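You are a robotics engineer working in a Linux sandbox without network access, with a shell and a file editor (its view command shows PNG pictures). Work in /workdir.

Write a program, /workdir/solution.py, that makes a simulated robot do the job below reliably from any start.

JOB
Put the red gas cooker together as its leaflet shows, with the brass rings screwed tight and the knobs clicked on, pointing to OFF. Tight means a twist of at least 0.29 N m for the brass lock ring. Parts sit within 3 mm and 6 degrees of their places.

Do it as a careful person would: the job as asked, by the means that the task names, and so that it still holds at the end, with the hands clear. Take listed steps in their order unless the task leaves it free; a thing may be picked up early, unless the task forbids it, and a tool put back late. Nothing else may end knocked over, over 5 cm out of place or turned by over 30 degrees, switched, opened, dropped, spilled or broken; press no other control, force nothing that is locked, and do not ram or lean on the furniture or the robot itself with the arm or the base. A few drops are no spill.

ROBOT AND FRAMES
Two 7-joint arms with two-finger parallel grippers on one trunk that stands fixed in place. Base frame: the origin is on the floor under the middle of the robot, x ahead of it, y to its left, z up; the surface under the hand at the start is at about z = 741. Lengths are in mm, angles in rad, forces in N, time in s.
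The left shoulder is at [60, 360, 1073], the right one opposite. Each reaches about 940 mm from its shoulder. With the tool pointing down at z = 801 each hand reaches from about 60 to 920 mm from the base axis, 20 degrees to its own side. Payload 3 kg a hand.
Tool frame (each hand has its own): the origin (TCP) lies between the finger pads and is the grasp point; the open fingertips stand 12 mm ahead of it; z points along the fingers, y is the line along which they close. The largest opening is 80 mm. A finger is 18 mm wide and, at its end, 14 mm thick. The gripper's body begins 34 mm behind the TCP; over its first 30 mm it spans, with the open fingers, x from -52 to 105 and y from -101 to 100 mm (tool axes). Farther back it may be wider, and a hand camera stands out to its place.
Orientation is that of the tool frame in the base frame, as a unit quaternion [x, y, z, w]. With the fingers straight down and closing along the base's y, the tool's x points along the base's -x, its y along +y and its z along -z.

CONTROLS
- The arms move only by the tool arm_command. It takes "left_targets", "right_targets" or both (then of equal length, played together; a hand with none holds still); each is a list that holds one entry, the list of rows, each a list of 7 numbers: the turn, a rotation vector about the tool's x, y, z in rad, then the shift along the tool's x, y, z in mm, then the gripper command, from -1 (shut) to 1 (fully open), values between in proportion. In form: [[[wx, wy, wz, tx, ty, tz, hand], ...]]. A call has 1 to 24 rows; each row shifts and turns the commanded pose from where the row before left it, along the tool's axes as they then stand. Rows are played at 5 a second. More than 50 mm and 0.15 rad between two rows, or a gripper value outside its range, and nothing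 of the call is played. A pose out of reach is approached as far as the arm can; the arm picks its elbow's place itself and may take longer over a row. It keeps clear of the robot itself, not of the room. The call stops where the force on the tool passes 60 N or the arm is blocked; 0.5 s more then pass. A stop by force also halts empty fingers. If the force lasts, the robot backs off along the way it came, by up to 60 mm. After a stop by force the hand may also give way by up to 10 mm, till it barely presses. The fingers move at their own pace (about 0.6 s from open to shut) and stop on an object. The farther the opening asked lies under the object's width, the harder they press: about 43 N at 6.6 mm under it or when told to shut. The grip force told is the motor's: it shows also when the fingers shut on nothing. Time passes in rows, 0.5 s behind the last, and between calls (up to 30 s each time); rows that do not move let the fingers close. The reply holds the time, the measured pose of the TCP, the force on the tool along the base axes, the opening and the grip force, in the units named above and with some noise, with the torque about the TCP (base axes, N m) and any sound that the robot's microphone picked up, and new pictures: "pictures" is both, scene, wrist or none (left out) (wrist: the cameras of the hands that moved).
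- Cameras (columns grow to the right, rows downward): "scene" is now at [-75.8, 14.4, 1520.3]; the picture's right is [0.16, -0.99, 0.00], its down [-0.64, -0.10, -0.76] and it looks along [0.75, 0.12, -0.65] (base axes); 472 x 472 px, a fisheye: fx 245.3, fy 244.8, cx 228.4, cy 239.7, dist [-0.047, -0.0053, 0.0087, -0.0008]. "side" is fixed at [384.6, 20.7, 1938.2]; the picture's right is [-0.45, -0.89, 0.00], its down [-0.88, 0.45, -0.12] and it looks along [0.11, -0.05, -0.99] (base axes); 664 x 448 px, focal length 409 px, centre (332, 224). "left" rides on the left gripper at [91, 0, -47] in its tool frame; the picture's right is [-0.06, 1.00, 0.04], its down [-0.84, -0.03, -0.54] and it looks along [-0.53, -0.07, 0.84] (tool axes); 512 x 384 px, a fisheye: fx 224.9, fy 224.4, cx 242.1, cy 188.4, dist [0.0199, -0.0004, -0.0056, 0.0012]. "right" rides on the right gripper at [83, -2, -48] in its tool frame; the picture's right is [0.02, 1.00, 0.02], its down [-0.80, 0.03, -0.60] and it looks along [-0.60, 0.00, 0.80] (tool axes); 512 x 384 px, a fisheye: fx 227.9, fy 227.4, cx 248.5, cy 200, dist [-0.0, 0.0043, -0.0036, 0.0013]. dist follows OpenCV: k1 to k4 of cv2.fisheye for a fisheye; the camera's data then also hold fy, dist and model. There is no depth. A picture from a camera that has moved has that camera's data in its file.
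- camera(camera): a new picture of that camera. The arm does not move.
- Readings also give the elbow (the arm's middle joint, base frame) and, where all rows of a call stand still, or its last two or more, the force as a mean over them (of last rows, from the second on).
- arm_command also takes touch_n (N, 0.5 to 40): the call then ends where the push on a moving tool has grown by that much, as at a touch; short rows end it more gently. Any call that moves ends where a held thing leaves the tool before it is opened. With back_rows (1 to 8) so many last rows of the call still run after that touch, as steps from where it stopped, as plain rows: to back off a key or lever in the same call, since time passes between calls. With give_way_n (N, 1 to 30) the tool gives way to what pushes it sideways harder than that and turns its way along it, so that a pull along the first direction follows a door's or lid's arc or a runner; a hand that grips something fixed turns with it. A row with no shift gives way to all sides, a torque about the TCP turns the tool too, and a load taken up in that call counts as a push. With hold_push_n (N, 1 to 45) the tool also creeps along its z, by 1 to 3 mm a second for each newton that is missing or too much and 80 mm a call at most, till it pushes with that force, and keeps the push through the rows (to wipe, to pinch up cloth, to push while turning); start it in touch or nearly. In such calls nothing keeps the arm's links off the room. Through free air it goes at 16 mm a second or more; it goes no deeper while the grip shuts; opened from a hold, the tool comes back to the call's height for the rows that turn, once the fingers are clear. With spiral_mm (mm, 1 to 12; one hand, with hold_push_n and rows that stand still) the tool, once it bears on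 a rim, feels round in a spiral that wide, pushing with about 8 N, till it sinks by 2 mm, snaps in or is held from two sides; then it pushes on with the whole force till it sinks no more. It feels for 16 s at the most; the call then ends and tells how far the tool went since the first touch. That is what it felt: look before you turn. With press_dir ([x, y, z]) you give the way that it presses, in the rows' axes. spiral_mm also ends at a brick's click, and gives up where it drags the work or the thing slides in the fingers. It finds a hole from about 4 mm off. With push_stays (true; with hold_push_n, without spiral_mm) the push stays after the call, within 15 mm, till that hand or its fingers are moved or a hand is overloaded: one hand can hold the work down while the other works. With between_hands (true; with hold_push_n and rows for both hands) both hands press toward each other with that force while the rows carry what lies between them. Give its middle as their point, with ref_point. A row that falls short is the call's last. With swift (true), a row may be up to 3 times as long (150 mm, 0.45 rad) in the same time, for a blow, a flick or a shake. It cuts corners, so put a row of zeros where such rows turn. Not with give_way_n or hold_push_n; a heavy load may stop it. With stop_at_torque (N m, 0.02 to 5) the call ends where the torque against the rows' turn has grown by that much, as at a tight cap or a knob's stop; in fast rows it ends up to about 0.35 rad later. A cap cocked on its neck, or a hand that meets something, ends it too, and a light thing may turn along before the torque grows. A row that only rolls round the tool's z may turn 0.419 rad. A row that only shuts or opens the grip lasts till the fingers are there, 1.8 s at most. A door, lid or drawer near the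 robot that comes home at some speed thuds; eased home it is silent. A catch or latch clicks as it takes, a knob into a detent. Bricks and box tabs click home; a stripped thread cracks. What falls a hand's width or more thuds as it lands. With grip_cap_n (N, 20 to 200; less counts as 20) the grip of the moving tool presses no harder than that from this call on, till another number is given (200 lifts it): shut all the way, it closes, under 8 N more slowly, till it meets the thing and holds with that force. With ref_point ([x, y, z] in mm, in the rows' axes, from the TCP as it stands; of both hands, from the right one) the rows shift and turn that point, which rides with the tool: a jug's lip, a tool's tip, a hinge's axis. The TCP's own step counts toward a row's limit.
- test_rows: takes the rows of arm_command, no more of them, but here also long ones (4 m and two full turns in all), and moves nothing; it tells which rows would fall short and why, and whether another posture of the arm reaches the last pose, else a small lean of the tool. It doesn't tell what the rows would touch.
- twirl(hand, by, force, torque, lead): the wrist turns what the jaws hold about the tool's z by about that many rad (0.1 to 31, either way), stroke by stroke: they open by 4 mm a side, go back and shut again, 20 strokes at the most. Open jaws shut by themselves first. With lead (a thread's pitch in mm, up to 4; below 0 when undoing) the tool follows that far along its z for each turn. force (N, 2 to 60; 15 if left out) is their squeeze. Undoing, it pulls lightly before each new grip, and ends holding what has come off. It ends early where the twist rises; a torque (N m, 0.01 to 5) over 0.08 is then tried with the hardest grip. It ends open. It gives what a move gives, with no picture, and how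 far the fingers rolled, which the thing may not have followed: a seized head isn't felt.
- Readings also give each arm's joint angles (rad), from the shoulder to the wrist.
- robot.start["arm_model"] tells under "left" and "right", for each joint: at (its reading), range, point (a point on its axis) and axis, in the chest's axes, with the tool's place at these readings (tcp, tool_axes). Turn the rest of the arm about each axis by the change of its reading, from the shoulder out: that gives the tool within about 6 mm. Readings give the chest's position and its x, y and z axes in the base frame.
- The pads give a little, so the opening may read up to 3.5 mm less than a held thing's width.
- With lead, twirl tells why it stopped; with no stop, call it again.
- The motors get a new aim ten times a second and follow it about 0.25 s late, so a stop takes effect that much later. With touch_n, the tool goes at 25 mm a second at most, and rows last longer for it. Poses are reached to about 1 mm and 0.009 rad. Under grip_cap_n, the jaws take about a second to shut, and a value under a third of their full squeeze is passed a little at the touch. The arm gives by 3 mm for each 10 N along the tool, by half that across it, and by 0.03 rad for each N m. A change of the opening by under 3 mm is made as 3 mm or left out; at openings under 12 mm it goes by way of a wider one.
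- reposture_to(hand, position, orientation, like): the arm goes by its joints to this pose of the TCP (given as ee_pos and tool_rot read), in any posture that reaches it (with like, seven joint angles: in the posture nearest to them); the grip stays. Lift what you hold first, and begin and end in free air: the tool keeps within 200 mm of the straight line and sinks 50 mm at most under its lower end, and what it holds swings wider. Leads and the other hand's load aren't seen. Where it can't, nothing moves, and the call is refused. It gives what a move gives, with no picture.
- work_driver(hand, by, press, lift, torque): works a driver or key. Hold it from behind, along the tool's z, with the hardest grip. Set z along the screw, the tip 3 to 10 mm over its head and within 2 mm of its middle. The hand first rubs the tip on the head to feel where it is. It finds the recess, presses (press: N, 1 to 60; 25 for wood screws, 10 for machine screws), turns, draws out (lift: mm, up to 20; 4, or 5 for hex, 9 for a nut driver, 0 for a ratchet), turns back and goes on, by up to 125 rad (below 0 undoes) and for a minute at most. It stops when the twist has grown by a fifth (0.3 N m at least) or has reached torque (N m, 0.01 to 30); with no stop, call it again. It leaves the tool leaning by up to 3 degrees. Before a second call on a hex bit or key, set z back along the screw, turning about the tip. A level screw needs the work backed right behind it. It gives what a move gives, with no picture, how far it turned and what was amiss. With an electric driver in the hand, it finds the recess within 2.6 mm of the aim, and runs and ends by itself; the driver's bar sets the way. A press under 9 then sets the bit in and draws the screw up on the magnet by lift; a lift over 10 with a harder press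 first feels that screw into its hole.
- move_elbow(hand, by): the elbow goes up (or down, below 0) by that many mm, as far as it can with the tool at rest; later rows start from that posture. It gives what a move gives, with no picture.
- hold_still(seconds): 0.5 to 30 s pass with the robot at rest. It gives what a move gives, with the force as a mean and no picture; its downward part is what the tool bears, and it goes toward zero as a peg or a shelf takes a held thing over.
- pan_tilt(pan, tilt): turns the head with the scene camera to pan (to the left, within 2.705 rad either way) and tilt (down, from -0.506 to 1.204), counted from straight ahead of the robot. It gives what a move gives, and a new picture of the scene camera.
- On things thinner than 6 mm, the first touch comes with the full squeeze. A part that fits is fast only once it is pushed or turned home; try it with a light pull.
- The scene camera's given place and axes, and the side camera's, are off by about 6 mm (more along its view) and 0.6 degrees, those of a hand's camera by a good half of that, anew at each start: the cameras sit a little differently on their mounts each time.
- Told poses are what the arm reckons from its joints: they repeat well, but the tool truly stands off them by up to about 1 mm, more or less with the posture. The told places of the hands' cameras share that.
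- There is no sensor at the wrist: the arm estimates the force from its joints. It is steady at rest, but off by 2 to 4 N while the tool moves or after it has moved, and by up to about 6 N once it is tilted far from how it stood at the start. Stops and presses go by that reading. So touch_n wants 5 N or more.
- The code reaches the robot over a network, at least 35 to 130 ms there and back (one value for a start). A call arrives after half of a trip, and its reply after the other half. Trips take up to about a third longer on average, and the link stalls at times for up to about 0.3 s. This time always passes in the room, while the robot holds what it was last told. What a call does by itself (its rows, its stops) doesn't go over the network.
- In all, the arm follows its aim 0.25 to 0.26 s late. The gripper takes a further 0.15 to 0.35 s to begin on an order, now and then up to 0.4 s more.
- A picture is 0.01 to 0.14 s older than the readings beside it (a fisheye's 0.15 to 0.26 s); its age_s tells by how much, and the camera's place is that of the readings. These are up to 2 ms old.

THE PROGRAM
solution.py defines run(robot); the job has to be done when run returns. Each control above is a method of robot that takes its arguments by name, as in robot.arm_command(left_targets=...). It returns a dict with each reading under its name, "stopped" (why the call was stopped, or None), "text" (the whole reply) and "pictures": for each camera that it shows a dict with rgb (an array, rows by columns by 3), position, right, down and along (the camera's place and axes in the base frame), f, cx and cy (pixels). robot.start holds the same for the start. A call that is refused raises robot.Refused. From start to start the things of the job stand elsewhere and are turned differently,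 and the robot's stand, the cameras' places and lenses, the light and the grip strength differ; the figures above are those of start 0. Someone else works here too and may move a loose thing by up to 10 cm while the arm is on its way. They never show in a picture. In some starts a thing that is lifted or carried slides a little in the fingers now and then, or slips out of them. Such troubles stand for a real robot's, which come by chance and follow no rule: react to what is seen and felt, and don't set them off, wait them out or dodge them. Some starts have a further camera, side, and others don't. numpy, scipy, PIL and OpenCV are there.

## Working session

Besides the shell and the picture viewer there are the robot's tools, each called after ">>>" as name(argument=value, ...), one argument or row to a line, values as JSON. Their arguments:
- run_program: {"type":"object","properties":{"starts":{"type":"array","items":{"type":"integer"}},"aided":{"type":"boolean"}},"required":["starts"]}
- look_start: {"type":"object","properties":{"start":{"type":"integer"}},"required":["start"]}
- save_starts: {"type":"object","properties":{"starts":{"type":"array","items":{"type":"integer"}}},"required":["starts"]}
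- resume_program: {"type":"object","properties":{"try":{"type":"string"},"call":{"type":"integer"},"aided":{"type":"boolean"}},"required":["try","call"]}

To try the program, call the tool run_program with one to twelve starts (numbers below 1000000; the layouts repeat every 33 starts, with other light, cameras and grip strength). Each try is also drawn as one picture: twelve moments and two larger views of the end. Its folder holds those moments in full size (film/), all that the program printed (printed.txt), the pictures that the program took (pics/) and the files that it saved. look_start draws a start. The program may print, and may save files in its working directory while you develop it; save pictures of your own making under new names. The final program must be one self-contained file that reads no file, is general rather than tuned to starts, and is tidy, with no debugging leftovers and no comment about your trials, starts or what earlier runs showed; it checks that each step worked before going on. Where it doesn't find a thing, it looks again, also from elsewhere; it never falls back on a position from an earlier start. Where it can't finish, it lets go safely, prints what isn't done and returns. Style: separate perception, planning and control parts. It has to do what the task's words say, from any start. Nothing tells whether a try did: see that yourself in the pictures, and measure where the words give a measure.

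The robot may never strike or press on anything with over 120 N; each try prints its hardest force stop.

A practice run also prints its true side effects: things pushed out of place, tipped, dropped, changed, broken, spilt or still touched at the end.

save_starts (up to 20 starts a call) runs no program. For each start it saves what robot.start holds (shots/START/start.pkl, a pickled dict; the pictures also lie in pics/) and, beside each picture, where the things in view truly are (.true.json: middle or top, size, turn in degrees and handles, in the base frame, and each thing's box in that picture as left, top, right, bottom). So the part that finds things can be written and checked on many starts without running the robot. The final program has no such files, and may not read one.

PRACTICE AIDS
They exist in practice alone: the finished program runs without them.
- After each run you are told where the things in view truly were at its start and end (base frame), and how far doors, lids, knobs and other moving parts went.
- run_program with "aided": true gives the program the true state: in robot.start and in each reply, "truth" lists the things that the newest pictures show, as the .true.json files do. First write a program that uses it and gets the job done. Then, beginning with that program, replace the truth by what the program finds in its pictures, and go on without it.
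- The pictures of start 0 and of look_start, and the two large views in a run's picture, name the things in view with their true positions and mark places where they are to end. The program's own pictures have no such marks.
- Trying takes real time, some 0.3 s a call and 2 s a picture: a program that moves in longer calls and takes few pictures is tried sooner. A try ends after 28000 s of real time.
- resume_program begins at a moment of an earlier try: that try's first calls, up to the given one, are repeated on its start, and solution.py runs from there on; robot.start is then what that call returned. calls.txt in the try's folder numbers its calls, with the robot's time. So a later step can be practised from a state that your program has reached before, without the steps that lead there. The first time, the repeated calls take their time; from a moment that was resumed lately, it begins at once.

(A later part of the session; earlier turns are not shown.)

>>> run_program(
  starts=[35,36,37,39],
  aided=true,
)

```text
start 35: the program crashed; ended at 138 s after 75 calls; force stops 0; side effects: cooker bowl1 was dropped, not set down; picture: runs/020_start35/film.png
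truly, at the start (base frame, mm): gas cooker middle [779.0, -14.0, 782.0], turned -90.0 degrees; drip bowl middle [539.0, 236.0, 746.0], turned 119.0 degrees; large flame spreader middle [538.0, -119.0, 751.0], turned 77.0 degrees; large burner cover middle [613.0, 74.0, 745.0], turned 73.0 degrees; round pot stand middle [805.0, 328.0, 771.0], turned -87.0 degrees; drip bowl middle [558.0, -332.0, 746.0], turned 87.0 degrees; small flame spreader middle [557.0, 126.0, 751.0], turned -116.0 degrees; small burner cover middle [450.0, -17.0, 745.0], turned -108.0 degrees; round pot stand middle [873.0, -315.0, 771.0], turned 64.0 degrees; brass lock ring middle [480.0, -184.0, 746.0], turned 67.0 degrees; cooker knob middle [616.0, -169.0, 753.0], turned 95.0 degrees; brass lock ring middle [637.0, -50.0, 746.0], turned -153.0 degrees; cooker knob middle [666.0, 205.0, 753.0], turned 83.0 degrees; brass dome middle [657.0, 427.0, 748.0], turned 114.0 degrees; wooden crank grip middle [602.0, 486.0, 760.0], turned 46.0 degrees; thumb nut middle [745.0, 428.0, 747.0], turned 100.0 degrees
truly, at the end (base frame, mm): gas cooker middle [779.0, -14.0, 782.0], turned -90.0 degrees; drip bowl middle [800.0, 86.0, 802.0], turned -151.0 degrees; large flame spreader middle [538.0, -119.0, 751.0], turned 77.0 degrees; large burner cover middle [613.0, 74.0, 745.0], turned 73.0 degrees; round pot stand middle [805.0, 328.0, 771.0], turned -87.0 degrees; drip bowl middle [628.0, -307.0, 746.0], turned 89.0 degrees; small flame spreader middle [557.0, 126.0, 751.0], turned -116.0 degrees; small burner cover middle [450.0, -17.0, 745.0], turned -108.0 degrees; round pot stand middle [873.0, -315.0, 771.0], turned 64.0 degrees; brass lock ring middle [480.0, -184.0, 746.0], turned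 67.0 degrees; cooker knob middle [616.0, -169.0, 753.0], turned 95.0 degrees; brass lock ring middle [637.0, -50.0, 746.0], turned -153.0 degrees; cooker knob middle [666.0, 205.0, 753.0], turned 83.0 degrees; wooden crank grip middle [602.0, 486.0, 760.0], turned 46.0 degrees; brass dome middle [657.0, 427.0, 748.0], turned 114.0 degrees; nylon spacer middle [642.0, 591.0, 749.0], turned -91.0 degrees
 [-0.0 -0.2 -0.4 0.1 0.3 -0.0] F [1.2 -1.7 -0.9] Tz -0.22 w 17.1/17   
   128.8 r to [610.3 -313.2 758.1 -250.0 -0.0 14.0] e [-0.0 -0.3 0.3 -0.4 -0.1 -0.1] F [0.1 -0.3 0.7] Tz -0.19 w 17.1/17 {'touch_n': 8}  
   130.2 r to [610.3 -313.2 758.1 -250.0 -0.0 14.0] e [-0.1 -0.3 1.1 -0.3 -0.1 0.4] F [-0.7 -2.0 2.8] Tz -0.24 w 6.6/0 {'grip_cap_n': 26}  
   132.0 r to [612.6 -312.4 759.6 -250.0 -0.0 26.0] e [-0.7 -0.1 0.6 -0.2 -0.2 0.2] F [-0.6 -0.9 1.0] Tz -0.28 w 4.5/0   
   133.8 r to [614.3 -311.8 776.5 -250.0 -0.0 36.0] e [-0.7 -0.2 -0.2 -0.2 -0.3 -0.1] F [-0.2 -0.3 -1.6] Tz -0.07 w 3.5/0   
   135.1 r to [614.3 -311.8 776.5 -250.0 -0.0 36.0] e [-0.6 -0.3 0.6 -0.2 -0.4 -0.1] F [-0.5 -0.4 -1.7] Tz -0.09 w 3.1/0 {'grip_cap_n': 200}  
   136.5 r to [614.3 -311.8 806.5 -250.0 -0.0 36.0] e [-0.7 -0.7 -0.3 -0.2 -0.1 0.1] F [0.7 -2.4 0.0] Tz -0.35 w 3.1/0   
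   138.2 r to [741.1 -92.6 892.2 -90.5 0.0 37.5] e [-123.5 -213.3 7.0 -155.5 -0.1 -1.6] F [0.2 -1.8 -0.4] Tz -0.21 w 0.0/0   stopped in row 5 (right hand): the held thing left the tool; the commanded pose is now the measured one
TROUBLE the right arm was stopped: stopped in row 5 (right hand): the held thing left the tool; the commanded pose is now the measured one
Traceback (most recent call last):
  File "solution.py", line 1360, in run
    Job(robot).assemble()
    ~~~~~~~~~~~~~~~~~~~^^
  File "solution.py", line 1355, in assemble
    self.fit_one(places)
    ~~~~~~~~~~~~^^^^^^^^
  File "solution.py", line 1332, in fit_one
    self.place(part, side, transfer)
    ~~~~~~~~~~^^^^^^^^^^^^^^^^^^^^^^
  File "solution.py", line 1262, in place
    goal = self.carry(part, transfer, lambda: scene.seat(kind, side), (entry + 50, entry + 14))
  File "solution.py", line 1222, in carry
    self.go(shifted(goal, look_heights[0] * UP), transfer.grip.tool[2], step=30)
    ~~~~~~~^^^^^^^^^^^^^^^^^^^^^^^^^^^^^^^^^^^^^^^^^^^^^^^^^^^^^^^^^^^^^^^^^^^^^
  File "solution.py", line 1110, in go
    self.arm.travel(*way, **options)
    ~~~~~~~~~~~~~~~^^^^^^^^^^^^^^^^^
  File "solution.py", line 1058, in travel
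    raise Trouble(f"the {self.side} arm was stopped: {stopped}")
<run_path>.Trouble: the right arm was stopped: stopped in row 5 (right hand): the held thing left the tool; the commanded pose is now the measured one

start 36: the program crashed; ended at 327 s after 159 calls; force stops 0; side effects: cooker lock0 is still touched; picture: runs/020_start36/film.png
truly, at the start (base frame, mm): gas cooker middle [765.0, 102.0, 776.0], turned -82.0 degrees; drip bowl middle [593.0, 446.0, 742.0], turned 71.0 degrees; large flame spreader middle [559.0, -42.0, 746.0], turned 29.0 degrees; large burner cover middle [540.0, 75.0, 741.0], turned 117.0 degrees; round pot stand middle [837.0, 426.0, 765.0], turned -104.0 degrees; drip bowl middle [607.0, -213.0, 742.0], turned -108.0 degrees; small flame spreader middle [748.0, -181.0, 746.0], turned -2.0 degrees; small burner cover middle [415.0, 116.0, 741.0], turned 84.0 degrees; round pot stand middle [886.0, -212.0, 765.0], turned 72.0 degrees; brass lock ring middle [414.0, -23.0, 742.0], turned 111.0 degrees; cooker knob middle [574.0, 192.0, 748.0], turned -45.0 degrees; brass lock ring middle [443.0, -110.0, 742.0], turned 54.0 degrees; cooker knob middle [481.0, 244.0, 748.0], turned 136.0 degrees; wooden crank grip middle [505.0, 587.0, 755.0], turned 116.0 degrees; brass dome middle [584.0, 569.0, 744.0], turned 69.0 degrees; thumb nut middle [658.0, 562.0, 742.0], turned 83.0 degrees
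truly, at the end (base frame, mm): gas cooker middle [683.0, 250.0, 776.0], turned 161.0 degrees; drip bowl middle [768.0, 200.0, 795.0], turned -178.0 degrees; large flame spreader middle [559.0, -42.0, 746.0], turned 29.0 degrees; large burner cover middle [468.0, 128.0, 741.0], turned 106.0 degrees; round pot stand middle [837.0, 426.0, 765.0], turned -104.0 degrees; drip bowl middle [605.0, 255.0, 795.0], turned 142.0 degrees; small flame spreader middle [748.0, -181.0, 746.0], turned -2.0 degrees; small burner cover middle [415.0, 116.0, 741.0], turned 84.0 degrees; round pot stand middle [886.0, -212.0, 765.0], turned 72.0 degrees; brass lock ring middle [793.0, 28.0, 874.0], turned -11.0 degrees; cooker knob middle [528.0, 374.0, 748.0], turned -21.0 degrees; brass lock ring middle [768.0, 201.0, 798.0], turned -175.0 degrees; cooker knob middle [477.0, 250.0, 748.0], turned 143.0 degrees; gas cooker leaflet middle [986.0, 112.0, 860.0], turned -87.0 degrees
0 -0.2 -0.2 0.5 -0.1 0.1] F [0.0 0.6 -0.8] Tz 0.13 w 53.5/54   
   309.0 l to [769.2 198.7 861.0 127.7 0.2 -0.1] e [-0.1 -0.4 0.2 0.0 0.0 0.0] F [-0.7 1.6 -3.0] Tz -0.09 w 80.0/80   
   shot 27
  COOKER False [0.24, 0.24] [0.0 -0.0 0.0 -0.0 0.0 0.0]
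  SEAT lock ring left [0.59, 0.6] [-2.5 1.6 0.0 -0.1 -0.1 0.0] TRUE d[-2.6 1.8 -0.0] yaw -85.0 tilt 0
PICK lock ring left [414.6 -23.2 752.4 110.0 22.0 0.0] [793.7 28.3 808.8 -12.3 22.0 0.0] 0.39 t 309.0
   314.2 l to [414.6 -23.2 807.4 110.0 22.0 0.0] e [-1.0 1.2 -0.3 -0.2 0.1 0.0] F [1.2 1.4 0.2] Tz 0.11 w 58.0/58  q[0.5 0.6 0.4 2.0 -0.4 1.0 -0.1] 
   shot 28
  PART lock ring True [0.85] [-0.1 0.5 -0.0 -0.0 -0.0 -0.0] -0.0 TRUE d[-0.6 -0.3 0.3] yaw 201.0 tilt 0
   316.4 l to [414.6 -22.7 769.1 110.0 22.0 0.0] e [0.2 0.1 -0.4 -0.2 0.1 0.0] F [0.4 0.5 -0.5] Tz 0.11 w 58.0/58   
   318.0 l to [414.6 -22.7 752.4 110.0 22.0 0.0] e [0.1 0.1 -0.0 0.2 -0.1 -0.2] F [0.0 0.7 0.5] Tz 0.11 w 58.0/58 {'touch_n': 8}  
   319.5 l to [414.6 -22.7 752.4 110.0 22.0 0.0] e [0.1 0.1 0.1 0.2 -0.1 -0.2] F [0.2 0.9 0.3] Tz 0.11 w 42.8/0 {'grip_cap_n': 26}  
   320.8 l to [414.6 -22.7 752.4 110.0 22.0 0.0] e [0.0 -0.0 0.1 0.2 -0.1 -0.2] F [0.2 0.8 0.7] Tz 0.14 w 42.2/0 {'grip_cap_n': 200}  
   322.2 l to [414.6 -22.7 782.4 110.0 22.0 0.0] e [0.0 0.5 -0.0 0.2 -0.1 -0.2] F [0.1 1.8 -1.9] Tz 0.08 w 42.2/0   
   327.0 l to [793.7 28.3 885.2 -12.3 22.0 0.0] e [-0.2 0.1 0.0 0.0 0.1 0.1] F [1.1 2.5 -2.2] Tz -0.24 w 42.2/0   
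   shot 29
  HELD [0.9] [-0.4 0.1 -0.2 0.0 0.4 -0.0] tilt 0.2 TRUE d[-0.2 -0.6 0.8] yaw 79.0 tilt 0
  COOKER False [0.26, 0.3] [0.0 -0.0 0.0 -0.0 0.0 0.0]
TROUBLE the cooker is not where it was
Traceback (most recent call last):
  File "solution.py", line 1360, in run
    Job(robot).assemble()
    ~~~~~~~~~~~~~~~~~~~^^
  File "solution.py", line 1355, in assemble
    self.fit_one(places)
    ~~~~~~~~~~~~^^^^^^^^
  File "solution.py", line 1332, in fit_one
    self.place(part, side, transfer)
    ~~~~~~~~~~^^^^^^^^^^^^^^^^^^^^^^
  File "solution.py", line 1262, in place
    goal = self.carry(part, transfer, lambda: scene.seat(kind, side), (entry + 50, entry + 14))
  File "solution.py", line 1231, in carry
    raise Trouble("the cooker is not where it was")
<run_path>.Trouble: the cooker is not where it was

start 37: the program crashed; ended at 81 s after 42 calls; force stops 0; side effects: none; picture: runs/020_start37/film.png
truly, at the start (base frame, mm): gas cooker middle [764.0, -66.0, 787.0], turned -101.0 degrees; drip bowl middle [535.0, 243.0, 752.0], turned -179.0 degrees; large flame spreader middle [546.0, -101.0, 757.0], turned -13.0 degrees; large burner cover middle [589.0, 35.0, 751.0], turned 114.0 degrees; round pot stand middle [770.0, 277.0, 776.0], turned -95.0 degrees; drip bowl middle [565.0, -393.0, 752.0], turned 113.0 degrees; small flame spreader middle [444.0, 45.0, 757.0], turned -168.0 degrees; small burner cover middle [604.0, 170.0, 751.0], turned -44.0 degrees; round pot stand middle [740.0, -395.0, 776.0], turned -166.0 degrees; brass lock ring middle [443.0, -52.0, 752.0], turned -70.0 degrees; cooker knob middle [452.0, -113.0, 759.0], turned 50.0 degrees; brass lock ring middle [533.0, 92.0, 752.0], turned 129.0 degrees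; cooker knob middle [527.0, -184.0, 759.0], turned -56.0 degrees; thumb nut middle [705.0, 393.0, 752.0], turned 91.0 degrees; brass dome middle [635.0, 425.0, 754.0], turned 92.0 degrees; thumb nut middle [679.0, 472.0, 752.0], turned 86.0 degrees
truly, at the end (base frame, mm): gas cooker middle [764.0, -66.0, 787.0], turned -101.0 degrees; drip bowl middle [535.0, 243.0, 752.0], turned -179.0 degrees; large flame spreader middle [546.0, -101.0, 757.0], turned -13.0 degrees; large burner cover middle [589.0, 35.0, 751.0], turned 114.0 degrees; round pot stand middle [770.0, 277.0, 776.0], turned -95.0 degrees; drip bowl middle [565.0, -393.0, 752.0], turned 113.0 degrees; small flame spreader middle [444.0, 45.0, 757.0], turned -168.0 degrees; small burner cover middle [604.0, 170.0, 751.0], turned -44.0 degrees; round pot stand middle [740.0, -395.0, 776.0], turned -166.0 degrees; brass lock ring middle [443.0, -52.0, 752.0], turned -70.0 degrees; cooker knob middle [452.0, -113.0, 759.0], turned 50.0 degrees; brass lock ring middle [533.0, 92.0, 752.0], turned 129.0 degrees; cooker knob middle [527.0, -184.0, 759.0], turned -56.0 degrees
long as the tool g
   46.7 r to [667.6 -162.8 949.3 -150.0 0.0 0.0] e [0.5 1.0 0.3 -0.3 0.3 0.1] F [-0.8 -1.2 -0.4] Tz 0.13 w 0.0/0  q[0.1 0.4 0.3 1.8 -0.2 0.9 -0.1] 
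   49.9 r to [430.0 -480.0 1060.0 -180.0 0.0 0.0] e [-0.9 -0.2 0.3 -0.1 -0.0 0.1] F [-0.1 0.5 -0.4] Tz 0.13 w 0.0/0  q[-0.3 -0.5 -0.0 2.6 -0.0 1.0 -0.3] 
   53.6 l to [734.0 -17.1 949.8 150.8 0.0 0.0] e [0.1 -0.4 -2.5 0.3 0.4 -0.0] F [-1.3 0.2 0.1] Tz 0.09 w 80.0/80  q[0.3 0.9 0.3 1.0 -0.2 1.2 0.1] 
   shot 12
   56.9 l to [734.0 -17.1 949.8 60.8 0.0 0.0] e [0.2 0.7 0.3 -0.3 -0.0 -0.0] F [-1.8 -0.5 -0.3] Tz 0.08 w 80.0/80  q[0.2 0.9 0.5 1.0 -0.4 1.3 -1.4] 
   shot 13
   60.0 l to [690.4 7.3 934.8 -14.2 30.0 0.0] e [0.4 -0.8 0.1 0.1 0.0 -0.0] F [-2.4 -1.2 -0.2] Tz 0.12 w 80.0/80  q[-0.0 0.6 0.6 1.8 -1.0 0.4 -2.1] 
   shot 14
  STOCK missing [] size 0.973 [765.6 -56.2 800.0 0.0 0.0 -11.1]
PICK drip bowl left [537.5 -344.1 761.7 30.0 0.0 -37.5] [746.0 36.9 816.1 78.9 0.0 -37.5] 0.66 t 60.0
   79.1 l to [538.6 -346.0 818.9 30.0 0.0 -14.0] e [-2.0 1.2 0.7 0.1 -0.1 -0.2] F [-2.3 -0.3 -0.1] Tz 0.02 w 50.0/50  q[0.8 1.5 0.5 0.5 -0.6 1.0 -1.5] 
   shot 15
  PART drip bowl True [0.67] [-0.8 -0.5 0.4 -0.0 0.0 0.0] 0.0 TRUE d[0.0 0.6 -0.9] yaw 203.0 tilt 0
   80.4 l to [537.8 -346.5 780.5 30.0 -0.0 -14.0] e [-2.6 2.4 25.5 0.1 -0.1 -0.1] F [-1.1 0.0 0.3] Tz 0.11 w 16.9/17   
   81.4 l to [537.8 -346.5 780.5 30.0 -0.0 -14.0] e [-2.4 3.6 18.8 0.1 -0.1 -0.2] F [-0.6 -0.8 1.1] Tz 0.15 w 16.9/17   
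TROUBLE the left arm fell short of a pose
Traceback (most recent call last):
  File "solution.py", line 1360, in run
    Job(robot).assemble()
    ~~~~~~~~~~~~~~~~~~~^^
  File "solution.py", line 1355, in assemble
    self.fit_one(places)
    ~~~~~~~~~~~~^^^^^^^^
  File "solution.py", line 1331, in fit_one
    self.pick(part, transfer)
    ~~~~~~~~~^^^^^^^^^^^^^^^^
  File "solution.py", line 1372, in new
    out = old(self, *a, **k)
  File "solution.py", line 1199, in pick
    arm.travel(shifted(way[0], (clear + 10) * UP), shifted(way[0], clear * UP), step=8)
    ~~~~~~~~~~^^^^^^^^^^^^^^^^^^^^^^^^^^^^^^^^^^^^^^^^^^^^^^^^^^^^^^^^^^^^^^^^^^^^^^^^^
  File "solution.py", line 1062, in travel
    raise Trouble(f"the {self.side} arm fell short of a pose")
<run_path>.Trouble: the left arm fell short of a pose

start 39: the program crashed; ended at 87 s after 48 calls; force stops 0; side effects: none; picture: runs/020_start39/film.png
truly, at the start (base frame, mm): gas cooker middle [743.0, 27.0, 777.0], turned -82.0 degrees; drip bowl middle [574.0, 347.0, 739.0], turned 118.0 degrees; large flame spreader middle [421.0, -70.0, 743.0], turned -59.0 degrees; large burner cover middle [569.0, 87.0, 738.0], turned 82.0 degrees; round pot stand middle [829.0, 348.0, 765.0], turned -169.0 degrees; drip bowl middle [549.0, -330.0, 739.0], turned 86.0 degrees; small flame spreader middle [573.0, -166.0, 743.0], turned -157.0 degrees; small burner cover middle [493.0, 37.0, 738.0], turned 3.0 degrees; round pot stand middle [800.0, -299.0, 765.0], turned 123.0 degrees; brass lock ring middle [448.0, 90.0, 739.0], turned 22.0 degrees; cooker knob middle [557.0, 238.0, 746.0], turned -87.0 degrees; brass lock ring middle [401.0, 234.0, 739.0], turned 145.0 degrees; cooker knob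 middle [493.0, -48.0, 746.0], turned 129.0 degrees; brass dome middle [532.0, 444.0, 739.0], turned 62.0 degrees; wooden crank grip middle [528.0, 508.0, 750.0], turned 79.0 degrees
truly, at the end (base frame, mm): gas cooker middle [743.0, 27.0, 777.0], turned -82.0 degrees; drip bowl middle [641.0, 337.0, 739.0], turned 120.0 degrees; large flame spreader middle [421.0, -70.0, 743.0], turned -59.0 degrees; large burner cover middle [569.0, 87.0, 738.0], turned 82.0 degrees; round pot stand middle [829.0, 348.0, 765.0], turned -169.0 degrees; drip bowl middle [549.0, -330.0, 739.0], turned 86.0 degrees; small flame spreader middle [573.0, -166.0, 743.0], turned -157.0 degrees; small burner cover middle [493.0, 37.0, 738.0], turned 3.0 degrees; round pot stand middle [800.0, -299.0, 765.0], turned 123.0 degrees; brass lock ring middle [448.0, 90.0, 739.0], turned 22.0 degrees; cooker knob middle [557.0, 238.0, 746.0], turned -87.0 degrees; brass lock ring middle [401.0, 234.0, 739.0], turned 145.0 degrees; cooker knob middle [493.0, -48.0, 746.0], turned 129.0 degrees; brass dome middle [532.0, 444.0, 739.0], turned 62.0 degrees; thumb nut middle [606.0, 505.0, 738.0], turned 47.0 degrees; wooden crank grip middle [528.0, 508.0, 750.0], turned 79.0 degrees
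3] Tz 0.07 w 79.9/80  q[-0.1 0.4 0.5 2.1 -1.1 0.3 -2.0] 
   shot 14
   61.9 l to [654.9 146.3 844.3 150.0 0.0 0.0] e [-0.2 -0.3 0.0 -0.1 -0.2 -0.1] F [-2.3 0.8 -1.2] Tz -0.07 w 0.0/0  q[0.1 0.6 0.3 1.9 -0.3 0.7 -0.0] 
   65.8 l to [654.9 146.3 774.3 150.0 0.0 0.0] e [-0.2 -0.8 29.1 -0.1 -0.1 -0.0] F [-0.7 -1.4 -1.0] Tz 0.04 w 0.0/0 {'touch_n': 8}  stopped in row 16 (left hand): the force on the tool changed by as much as was asked; the commanded pose now lies on the row's line, as far along as the tool go
   67.4 l to [654.9 146.3 949.3 150.0 0.0 0.0] e [-0.1 0.4 0.3 0.5 -0.2 -0.1] F [-0.3 -1.6 -2.4] Tz 0.02 w 0.0/0  q[0.0 0.4 0.3 1.9 -0.2 0.9 -0.1] 
  STOCK missing [] size 1.066 [741.6 37.4 791.1 0.0 0.0 7.6]
  UNREACHABLE right [521.4 316.3 748.3 -60.0 0.0 37.5] [691.6 116.8 807.9 -72.4 0.0 37.5]
  UNREACHABLE right [516.9 326.0 748.3 -70.0 0.0 37.5] [691.6 116.8 807.9 -72.4 0.0 37.5]
  UNREACHABLE right [535.1 300.0 748.3 -40.0 0.0 37.5] [691.6 116.8 807.9 -72.4 0.0 37.5]
  UNREACHABLE right [521.4 316.3 748.3 -60.0 0.0 37.5] [688.8 137.9 807.9 -92.4 0.0 37.5]
  UNREACHABLE right [516.9 326.0 748.3 -70.0 0.0 37.5] [688.8 137.9 807.9 -92.4 0.0 37.5]
  UNREACHABLE right [535.1 300.0 748.3 -40.0 0.0 37.5] [688.8 137.9 807.9 -92.4 0.0 37.5]
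PICK drip bowl left [632.2 326.0 748.3 70.0 0.0 37.5] [721.7 189.7 807.9 207.6 0.0 37.5] 1.14 t 67.4
   86.9 l to [630.2 326.7 805.4 70.0 -0.0 14.0] e [0.2 0.3 -0.4 -0.2 -0.2 0.2] F [-2.2 -0.5 -2.6] Tz 0.01 w 50.0/50  q[-0.3 0.6 0.4 1.9 -0.4 0.9 -1.6] 
   shot 15
  PART drip bowl False [0.02] [0.0 0.0 0.0 -0.0 0.0 0.0] -0.0 TRUE d[65.5 -10.0 -0.5] yaw 210.0 tilt 0
  STOCK missing [] size 1.066 [741.6 37.4 791.1 0.0 0.0 7.6]
TROUBLE the drip bowl is not where it was
Traceback (most recent call last):
  File "solution.py", line 1360, in run
    Job(robot).assemble()
    ~~~~~~~~~~~~~~~~~~~^^
  File "solution.py", line 1355, in assemble
    self.fit_one(places)
    ~~~~~~~~~~~~^^^^^^^^
  File "solution.py", line 1331, in fit_one
    self.pick(part, transfer)
    ~~~~~~~~~^^^^^^^^^^^^^^^^
  File "solution.py", line 1372, in new
    out = old(self, *a, **k)
  File "solution.py", line 1194, in pick
    raise Trouble(f"the {part.kind.name} is not where it was")
<run_path>.Trouble: the drip bowl is not where it was
```

```bash
cd /workdir && grep -n "" runs/020_start36/printed.txt | sed -n '36,200p' | sed 's/; the commanded pose.*//; s/the force on the tool changed by as much as was asked/touch/' | grep -v "grip_cap" | cut -c1-175
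```

```text
36:   62.9 l to [675.6 216.5 774.3 150.0 0.0 0.0] e [0.4 -0.0 26.5 -0.2 0.3 -0.1] F [-1.0 2.4 -1.0] Tz 0.12 w 0.0/0 {'touch_n': 8}  stopped in row 17 (left hand): touch
37:   64.5 l to [675.6 216.5 949.3 150.0 0.0 0.0] e [-0.3 0.2 -0.2 0.3 -0.1 -0.3] F [0.1 1.1 -1.3] Tz -0.03 w 0.0/0  q[-0.1 0.4 0.4 1.9 -0.2 0.9 -0.2] 
38:  STOCK missing [] size 0.958 [764.2 111.5 788.4 0.0 0.0 8.5]
39:PICK drip bowl left [641.7 418.4 751.2 240.0 0.0 -37.5] [717.5 181.9 804.4 108.5 0.0 -37.5] 0.82 t 64.5
40:   83.0 l to [639.7 419.6 808.4 240.0 0.0 -14.0] e [0.9 -0.9 -1.0 -0.1 0.4 0.1] F [-0.9 -0.3 -1.0] Tz 0.16 w 49.8/50  q[-0.1 0.6 0.0 1.9 -0.2 0.8 1.1] 
41:   shot 15
42:  PART drip bowl True [0.92] [-0.1 0.1 0.0 0.0 0.0 -0.0] -0.0 TRUE d[-0.2 -0.5 -0.1] yaw 161.0 tilt 0
43:   85.2 l to [639.6 419.7 769.5 240.0 -0.0 -14.0] e [-0.3 0.3 0.4 -0.1 -0.0 -0.0] F [-1.2 -0.1 0.0] Tz -0.05 w 16.8/17   
44:   86.8 l to [639.6 419.7 753.4 240.0 -0.0 -14.0] e [0.1 -0.2 0.1 -0.1 -0.0 -0.0] F [-0.5 -0.7 0.4] Tz 0.17 w 16.8/17 {'touch_n': 8}  
46:   90.7 l to [641.7 418.5 754.8 240.0 -0.0 -26.0] e [0.0 -0.2 1.0 -0.0 -0.2 -0.5] F [0.3 0.7 3.2] Tz 0.15 w 2.5/0   
47:   92.5 l to [643.3 417.6 770.9 240.0 -0.0 -36.0] e [-0.8 -0.3 -0.0 0.1 -0.2 0.1] F [0.3 -0.5 -0.5] Tz 0.04 w 1.8/0   
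49:   95.1 l to [643.3 417.6 800.9 240.0 -0.0 -36.0] e [-0.3 0.2 -0.1 0.1 -0.3 0.1] F [0.0 -0.1 -0.5] Tz 0.09 w 1.2/0   
50:   100.1 l to [717.5 181.9 883.2 108.5 0.0 -37.5] e [0.3 -0.1 0.4 -0.0 -0.1 0.5] F [0.5 1.2 -1.3] Tz -0.11 w 1.2/0   
51:   shot 16
52:  HELD [0.68, 0.68] [0.6 0.4 -2.3 0.0 1.7 0.4] tilt 2.2 TRUE d[0.9 -0.0 -2.7] yaw 30.0 tilt 2
53:  COOKER True [0.84] [0.2 -0.5 0.1 -0.0 0.0 -0.1]
54:   102.7 l to [716.8 181.0 848.0 108.1 0.0 -39.2] e [-0.0 0.3 0.0 -0.0 0.2 -0.5] F [1.5 1.8 -1.1] Tz -0.21 w 1.2/0   
55:   shot 17
56:  HELD [0.72] [0.6 -0.0 -0.2 -0.2 -0.0 0.1] tilt 0.5 TRUE d[-0.5 0.4 -0.5] yaw 29.0 tilt 0
57:  COOKER True [0.74] [-0.1 0.1 0.1 0.0 0.0 -0.2]
58:   104.5 l to [716.4 181.1 839.3 107.8 0.2 -39.1] e [-0.5 0.3 -0.8 -0.2 -0.0 0.0] F [-0.4 2.1 -0.8] Tz -0.2 w 1.2/0   
59:   108.5 l to [716.4 181.1 803.6 107.8 0.2 -39.1] e [0.5 -1.0 4.0 0.3 0.1 0.1] F [1.6 2.8 0.8] Tz -0.11 w 1.2/0 {'touch_n': 8}  stopped in row 15 (left hand): touch
60:   109.3 l to [716.9 180.1 810.6 108.1 0.3 -39.0] e [0.0 1.4 -0.2 0.0 0.0 0.0] F [1.0 3.0 -1.1] Tz -0.13 w 1.2/0  q[0.2 0.7 -0.0 1.8 -1.5 0.3 0.4] 
62:   112.2 l to [701.9 175.1 830.0 108.1 0.3 -39.0] e [0.2 1.0 -0.6 0.0 0.0 0.0] F [1.0 3.3 -1.2] Tz -0.21 w 13.2/14   
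63:   114.0 l to [702.1 176.1 859.4 108.1 0.3 -39.0] e [-0.1 0.0 0.1 0.0 0.0 0.0] F [-0.5 2.4 -0.8] Tz -0.27 w 80.0/80   
64:   shot 18
65:  COOKER True [0.69] [0.1 -0.1 -0.1 -0.0 0.0 0.1]
66:  SEAT drip bowl left [0.75] [0.6 0.5 0.3 0.1 -0.0 -0.0] TRUE d[0.0 0.9 0.5] yaw 29.0 tilt 0
67:  UNREACHABLE right [650.8 -177.8 750.6 -230.0 0.0 37.5] [740.7 20.4 804.6 -81.7 0.0 37.5]
68:  UNREACHABLE right [650.8 -177.8 750.6 -230.0 0.0 37.5] [740.1 30.1 804.6 -91.7 0.0 37.5]
69:PICK drip bowl left [553.0 -204.0 750.6 80.0 0.0 -37.5] [740.1 30.1 804.6 88.3 0.0 -37.5] 0.88 t 114.0
70:   118.4 l to [555.2 -204.4 807.8 80.0 0.0 -14.0] e [-0.7 0.6 1.7 -0.1 -0.2 -0.0] F [-1.0 1.4 -0.1] Tz -0.02 w 50.0/50  q[0.5 1.0 0.5 1.4 -0.8 0.7 -0.4] 
71:   shot 19
72:  PART drip bowl True [0.78] [-0.6 0.5 -0.0 0.0 0.0 -0.0] -0.0 TRUE d[-0.3 0.3 0.5] yaw -18.0 tilt 0
73:   120.6 l to [554.6 -204.0 768.9 80.0 0.0 -14.0] e [-0.2 -0.1 0.1 -0.1 -0.2 -0.0] F [1.4 1.6 -1.6] Tz 0.02 w 17.0/17   
74:   122.2 l to [554.6 -204.0 752.7 80.0 0.0 -14.0] e [0.5 -0.2 -0.0 -0.1 0.3 -0.0] F [0.8 2.6 1.1] Tz 0.01 w 17.0/17 {'touch_n': 8}  
76:   126.0 l to [552.2 -203.5 754.2 80.0 0.0 -26.0] e [-0.1 -0.3 0.4 0.0 0.2 -0.2] F [-0.5 2.6 1.9] Tz -0.27 w 3.5/0   
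77:   127.8 l to [550.4 -203.2 770.3 80.0 0.0 -36.0] e [0.6 -0.4 -0.2 0.1 0.1 -0.0] F [0.9 2.8 -2.0] Tz -0.4 w 2.2/0   
79:   130.5 l to [550.4 -203.2 800.3 80.0 0.0 -36.0] e [0.5 -0.7 0.0 0.1 0.2 0.1] F [1.1 2.5 -1.7] Tz -0.21 w 2.0/0   
80:   134.2 l to [740.1 30.1 883.3 88.3 0.0 -37.5] e [0.4 -0.1 0.2 -0.1 0.2 -0.0] F [1.0 2.3 -0.8] Tz -0.15 w 2.0/0   
81:   shot 20
82:  HELD [0.66, 0.68] [-1.9 -0.7 -1.1 0.1 -0.5 -0.6] tilt 0.6 TRUE d[2.5 -0.8 -1.4] yaw -12.0 tilt 1
83:  COOKER True [0.9] [-0.5 0.1 0.1 0.0 0.0 0.2]
84:   136.8 l to [742.0 30.1 848.9 89.1 -0.1 -37.0] e [-0.4 0.1 0.0 -0.2 -0.1 0.2] F [-0.1 2.1 -0.7] Tz -0.23 w 2.0/0   
85:   shot 21
86:  HELD [0.7] [-0.3 -0.1 0.0 0.1 -0.0 -0.1] tilt 0.2 TRUE d[2.9 -1.3 -2.2] yaw -11.0 tilt 1
87:  COOKER True [0.91] [0.2 0.4 0.2 -0.0 0.0 0.1]
88:   138.6 l to [742.5 30.5 840.1 89.4 -0.2 -37.0] e [0.2 -0.2 -0.1 0.0 -0.1 -0.2] F [0.2 2.0 -2.0] Tz -0.22 w 2.0/0   
89:   142.2 l to [742.5 30.5 804.3 89.4 -0.2 -37.0] e [-0.8 -0.1 3.1 0.0 0.2 0.0] F [1.0 4.4 4.2] Tz -0.27 w 2.0/0 {'touch_n': 8}  
90:   142.9 l to [742.5 30.5 807.3 89.4 -0.2 -37.0] e [-0.8 -0.1 0.1 -0.0 0.0 0.0] F [1.6 3.7 -0.5] Tz -0.27 w 2.0/0  q[0.4 0.9 0.0 1.6 -1.2 0.2 -0.0] 
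92:   145.7 l to [727.4 30.7 827.3 89.4 -0.2 -37.0] e [-0.5 0.1 -0.6 0.0 -0.0 0.0] F [1.3 1.6 -1.7] Tz -0.13 w 14.0/14   
93:   147.5 l to [726.9 30.8 856.7 89.4 -0.2 -37.0] e [-0.2 0.0 0.3 0.0 0.0 0.0] F [-0.1 2.7 -1.8] Tz -0.18 w 80.0/80   
94:   shot 22
95:  COOKER True [0.79] [-1.8 -1.3 0.1 0.0 0.0 -0.6]
96:  SEAT drip bowl right [0.77] [0.8 -0.2 0.1 0.0 -0.1 -0.0] TRUE d[0.4 -0.2 0.1] yaw -12.0 tilt 0
97:PICK lock ring left [443.4 -110.2 751.7 100.0 12.0 0.0] [769.6 198.0 808.3 48.0 12.0 0.0] 0.42 t 147.5
98:   152.9 l to [443.4 -110.2 806.7 100.0 12.0 0.0] e [-0.0 -1.1 -0.5 0.3 0.1 -0.2] F [1.0 0.9 0.9] Tz 0.08 w 58.0/58  q[0.5 0.7 0.4 1.8 -0.5 0.9 -0.2] 
99:   shot 23
100:  PART lock ring True [0.82] [0.2 0.6 -0.1 -0.0 0.0 -0.0] -0.0 TRUE d[-0.6 -0.4 0.2] yaw 144.0 tilt 0
101:   155.0 l to [443.6 -109.6 769.2 100.0 12.0 0.0] e [0.2 0.1 -0.2 -0.3 0.3 0.3] F [-0.2 -0.3 -0.3] Tz 0.03 w 58.0/58   
102:   156.8 l to [443.6 -109.6 751.7 100.0 12.0 0.0] e [-0.1 0.2 0.0 0.3 -0.4 0.0] F [-0.5 0.8 0.3] Tz 0.09 w 58.0/58 {'touch_n': 8}  
105:   160.6 l to [443.6 -109.6 781.7 100.0 12.0 0.0] e [-0.1 0.1 0.8 0.3 -0.4 0.0] F [-0.5 -0.5 -1.2] Tz 0.12 w 41.2/0   
106:   165.2 l to [769.6 198.0 884.7 48.0 12.0 0.0] e [-0.1 0.2 0.6 0.1 -0.0 -0.2] F [1.5 0.9 -2.2] Tz -0.02 w 41.2/0   
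107:   shot 24
108:  HELD [0.85] [-0.8 0.0 -0.6 -0.0 -0.1 -0.0] tilt 0.2 TRUE d[-0.0 0.4 0.2] yaw 92.0 tilt 0
109:  COOKER True [0.72] [-0.1 0.2 -0.2 -0.0 0.0 -0.1]
110:   166.9 l to [770.1 198.7 849.1 47.9 11.9 0.0] e [0.1 -0.1 -0.2 -0.1 0.2 -0.1] F [-0.2 -0.3 -1.4] Tz 0.13 w 41.2/0   
111:   shot 25
112:  HELD [0.71] [0.2 -0.0 -0.1 -0.0 -0.3 0.0] tilt 0.5 TRUE d[0.2 0.9 0.6] yaw 92.0 tilt 0
113:  COOKER True [0.69] [-0.1 -0.1 -0.2 0.0 0.0 0.1]
114:   168.7 l to [769.9 198.6 839.9 47.9 11.5 0.0] e [-0.5 -0.7 0.4 -0.2 0.1 0.3] F [0.2 2.3 -1.0] Tz 0.02 w 41.2/0   
115:   172.3 l to [769.9 198.6 806.6 47.9 11.5 0.0] e [0.9 0.4 7.8 0.2 -0.1 -0.0] F [1.5 0.8 -1.1] Tz 0.04 w 41.2/0 {'touch_n': 8}  stopped in row 15 (left hand): touch
117:   175.1 l to [770.8 199.0 839.4 48.2 11.5 0.0] e [-0.8 -0.2 -0.8 0.0 0.0 0.0] F [0.0 1.6 -0.7] Tz -0.04 w 54.2/54   
118:   176.9 l to [770.0 198.8 868.6 48.2 11.5 0.0] e [-0.4 -0.3 0.3 0.0 0.0 0.0] F [-0.3 1.5 -1.6] Tz 0.01 w 80.0/80   
119:   184.9 l to [769.4 198.0 851.3 250.0 0.0 0.0] e [0.5 0.3 0.1 -0.2 0.0 -0.2] F [0.1 0.7 -1.1] Tz 0.01 w 58.0/58  q[0.3 0.8 -0.1 1.4 0.1 0.9 1.4] 
120:   shot 26
121:  COOKER True [0.8] [1.0 1.1 0.0 -0.0 0.0 -0.2]
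122:   186.4 l to [770.6 199.2 828.2 249.8 0.0 0.0] e [-0.2 0.7 -0.2 0.0 -0.1 0.3] F [0.7 0.9 0.0] Tz 0.04 w 58.0/58   
123:   187.8 l to [770.6 199.2 812.2 249.8 0.0 0.0] e [0.4 -0.1 0.4 -0.1 -0.0 -0.3] F [-0.3 0.9 0.6] Tz 0.1 w 58.0/58 {'touch_n': 8}  
125:   194.2 l to [770.6 199.2 810.3 99.8 0.0 0.0] e [0.3 -0.5 1.1 0.2 -0.0 -0.2] F [0.3 0.6 2.1] Tz 0.06 w 42.2/0 {'stop_at_torque': 0.28}  
127:   200.0 l to [770.6 199.2 811.3 249.8 0.0 0.0] e [0.1 -0.2 1.1 -0.0 0.3 -0.0] F [-0.6 1.5 -1.4] Tz 0.07 w 52.2/53  q[0.3 0.9 -0.1 1.4 0.1 0.9 1.4] 
129:   206.2 l to [770.6 199.2 809.5 99.8 0.0 0.0] e [0.1 -0.5 2.1 0.2 0.2 -0.1] F [-3.1 3.3 5.0] Tz 0.2 w 42.2/0 {'stop_at_torque': 0.28}  
131:   212.5 l to [770.6 199.2 810.5 249.8 0.0 0.0] e [0.7 -0.7 -0.2 0.3 0.0 -0.2] F [-0.2 2.7 0.1] Tz 0.03 w 52.2/53  q[0.3 0.9 -0.1 1.4 0.1 0.9 1.4] 
133:   218.7 l to [770.6 199.2 808.7 99.8 0.0 0.0] e [-0.6 0.1 0.7 -0.3 -0.0 -0.2] F [-0.9 1.1 1.3] Tz -0.05 w 42.2/0 {'stop_at_torque': 0.28}  
135:   224.2 l to [770.6 199.2 809.7 249.8 0.0 0.0] e [-0.5 0.3 0.9 -0.1 0.0 0.3] F [0.3 1.8 -0.4] Tz 0.0 w 52.2/53  q[0.3 0.9 -0.1 1.4 0.1 0.8 1.4] 
137:   230.0 l to [770.6 199.2 807.8 99.8 0.0 0.0] e [-0.4 -0.0 2.0 -0.2 0.3 0.2] F [-1.5 1.7 1.7] Tz 0.16 w 42.2/0 {'stop_at_torque': 0.28}  
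139:   235.6 l to [770.6 199.2 808.8 249.8 0.0 0.0] e [-0.3 0.3 1.4 -0.1 -0.1 0.1] F [1.2 0.9 -0.5] Tz 0.18 w 52.2/53  q[0.3 0.9 -0.1 1.4 0.1 0.9 1.4] 
141:   241.4 l to [770.6 199.2 807.0 99.8 0.0 0.0] e [-0.6 -0.3 2.4 -0.4 0.2 -0.0] F [-2.5 -1.4 4.4] Tz 0.14 w 42.2/0 {'stop_at_torque': 0.28}  
143:   247.6 l to [770.6 199.2 808.0 249.8 0.0 0.0] e [-0.5 0.1 0.2 -0.4 -0.4 -0.3] F [0.7 1.5 -1.1] Tz -0.02 w 52.2/53  q[0.3 0.9 -0.1 1.4 0.1 0.9 1.4] 
145:   253.8 l to [770.6 199.2 806.3 99.8 0.0 0.0] e [-0.7 -0.0 1.2 0.1 -0.2 -0.1] F [-1.5 1.4 3.5] Tz 0.04 w 42.2/0 {'stop_at_torque': 0.28}  
147:   259.6 l to [770.6 199.2 807.2 249.8 0.0 0.0] e [-0.6 0.5 -0.6 -0.1 0.3 0.2] F [1.3 1.4 -1.0] Tz 0.08 w 52.2/53  q[0.3 0.9 -0.1 1.4 0.1 0.8 1.4] 
149:   267.5 l to [770.6 199.2 806.3 99.8 0.0 0.0] e [-0.7 0.8 -0.4 0.4 0.4 0.3] F [0.5 1.6 -2.5] Tz 0.08 w 42.2/0 {'stop_at_torque': 0.28}  
151:   273.1 l to [770.6 199.2 806.3 90.8 0.0 0.0] e [-0.7 0.3 -0.4 0.2 0.2 0.3] F [0.9 1.4 -1.7] Tz 0.07 w 42.0/0 {'stop_at_torque': 0.52}  
153:   279.9 l to [770.6 199.2 806.3 249.8 0.0 0.0] e [-0.8 0.3 -0.5 0.3 0.0 -0.2] F [-0.8 1.3 -1.3] Tz 0.0 w 53.0/53  q[0.3 0.9 -0.1 1.4 0.2 0.9 1.4] 
155:   285.0 l to [770.6 199.2 806.3 99.8 0.0 0.0] e [-1.3 0.3 -0.7 77.7 -0.0 -0.0] F [-0.2 1.2 -0.6] Tz -0.07 w 41.5/0 {'stop_at_torque': 0.28}  stopped in row 10 (left hand)
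157:   290.6 l to [769.3 199.5 805.6 168.5 -0.0 0.0] e [0.3 0.0 -0.1 0.6 -0.0 0.0] F [1.1 1.8 0.6] Tz -0.2 w 41.2/0 {'stop_at_torque': 0.52}  
159:   294.8 l to [770.6 199.2 806.3 249.8 0.0 0.0] e [-0.1 -0.0 0.4 0.1 -0.0 0.2] F [0.8 1.5 -0.4] Tz 0.11 w 52.2/53  q[0.3 0.9 -0.1 1.4 0.1 0.8 1.4] 
161:   300.1 l to [770.6 199.2 806.3 99.8 0.0 0.0] e [-2.2 -0.2 0.4 31.7 0.3 0.1] F [-3.1 0.1 0.2] Tz 0.35 w 42.5/0 {'stop_at_torque': 0.28}  stopped in row 17 (left hand): th
163:   304.4 l to [768.4 199.0 806.7 122.5 0.3 0.1] e [0.8 -0.1 -0.5 4.7 -0.1 -0.3] F [0.2 0.4 -0.6] Tz 0.24 w 42.5/0 {'stop_at_torque': 0.52}  stopped in row 9 (left hand): t
165:   307.2 l to [769.2 198.9 831.2 127.2 0.2 -0.2] e [0.0 -0.2 -0.2 0.5 -0.1 0.1] F [0.0 0.6 -0.8] Tz 0.13 w 53.5/54   
166:   309.0 l to [769.2 198.7 861.0 127.7 0.2 -0.1] e [-0.1 -0.4 0.2 0.0 0.0 0.0] F [-0.7 1.6 -3.0] Tz -0.09 w 80.0/80   
167:   shot 27
168:  COOKER False [0.24, 0.24] [0.0 -0.0 0.0 -0.0 0.0 0.0]
169:  SEAT lock ring left [0.59, 0.6] [-2.5 1.6 0.0 -0.1 -0.1 0.0] TRUE d[-2.6 1.8 -0.0] yaw -85.0 tilt 0
170:PICK lock ring left [414.6 -23.2 752.4 110.0 22.0 0.0] [793.7 28.3 808.8 -12.3 22.0 0.0] 0.39 t 309.0
171:   314.2 l to [414.6 -23.2 807.4 110.0 22.0 0.0] e [-1.0 1.2 -0.3 -0.2 0.1 0.0] F [1.2 1.4 0.2] Tz 0.11 w 58.0/58  q[0.5 0.6 0.4 2.0 -0.4 1.0 -0.1] 
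172:   shot 28
173:  PART lock ring True [0.85] [-0.1 0.5 -0.0 -0.0 -0.0 -0.0] -0.0 TRUE d[-0.6 -0.3 0.3] yaw 201.0 tilt 0
174:   316.4 l to [414.6 -22.7 769.1 110.0 22.0 0.0] e [0.2 0.1 -0.4 -0.2 0.1 0.0] F [0.4 0.5 -0.5] Tz 0.11 w 58.0/58   
175:   318.0 l to [414.6 -22.7 752.4 110.0 22.0 0.0] e [0.1 0.1 -0.0 0.2 -0.1 -0.2] F [0.0 0.7 0.5] Tz 0.11 w 58.0/58 {'touch_n': 8}  
178:   322.2 l to [414.6 -22.7 782.4 110.0 22.0 0.0] e [0.0 0.5 -0.0 0.2 -0.1 -0.2] F [0.1 1.8 -1.9] Tz 0.08 w 42.2/0   
179:   327.0 l to [793.7 28.3 885.2 -12.3 22.0 0.0] e [-0.2 0.1 0.0 0.0 0.1 0.1] F [1.1 2.5 -2.2] Tz -0.24 w 42.2/0   
180:   shot 29
181:  HELD [0.9] [-0.4 0.1 -0.2 0.0 0.4 -0.0] tilt 0.2 TRUE d[-0.2 -0.6 0.8] yaw 79.0 tilt 0
182:  COOKER False [0.26, 0.3] [0.0 -0.0 0.0 -0.0 0.0 0.0]
183:TROUBLE the cooker is not where it was
184:Traceback (most recent call last):
185:  File "<frozen runpy>", line 203, in _run_module_as_main
186:  File "<frozen runpy>", line 88, in _run_code
189:  File "solution.py", line 1360, in run
190:    Job(robot).assemble()
191:    ~~~~~~~~~~~~~~~~~~~^^
192:  File "solution.py", line 1355, in assemble
193:    self.fit_one(places)
194:    ~~~~~~~~~~~~^^^^^^^^
195:  File "solution.py", line 1332, in fit_one
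196:    self.place(part, side, transfer)
197:    ~~~~~~~~~~^^^^^^^^^^^^^^^^^^^^^^
198:  File "solution.py", line 1262, in place
199:    goal = self.carry(part, transfer, lambda: scene.seat(kind, side), (entry + 50, entry + 14))
200:  File "solution.py", line 1231, in carry
```

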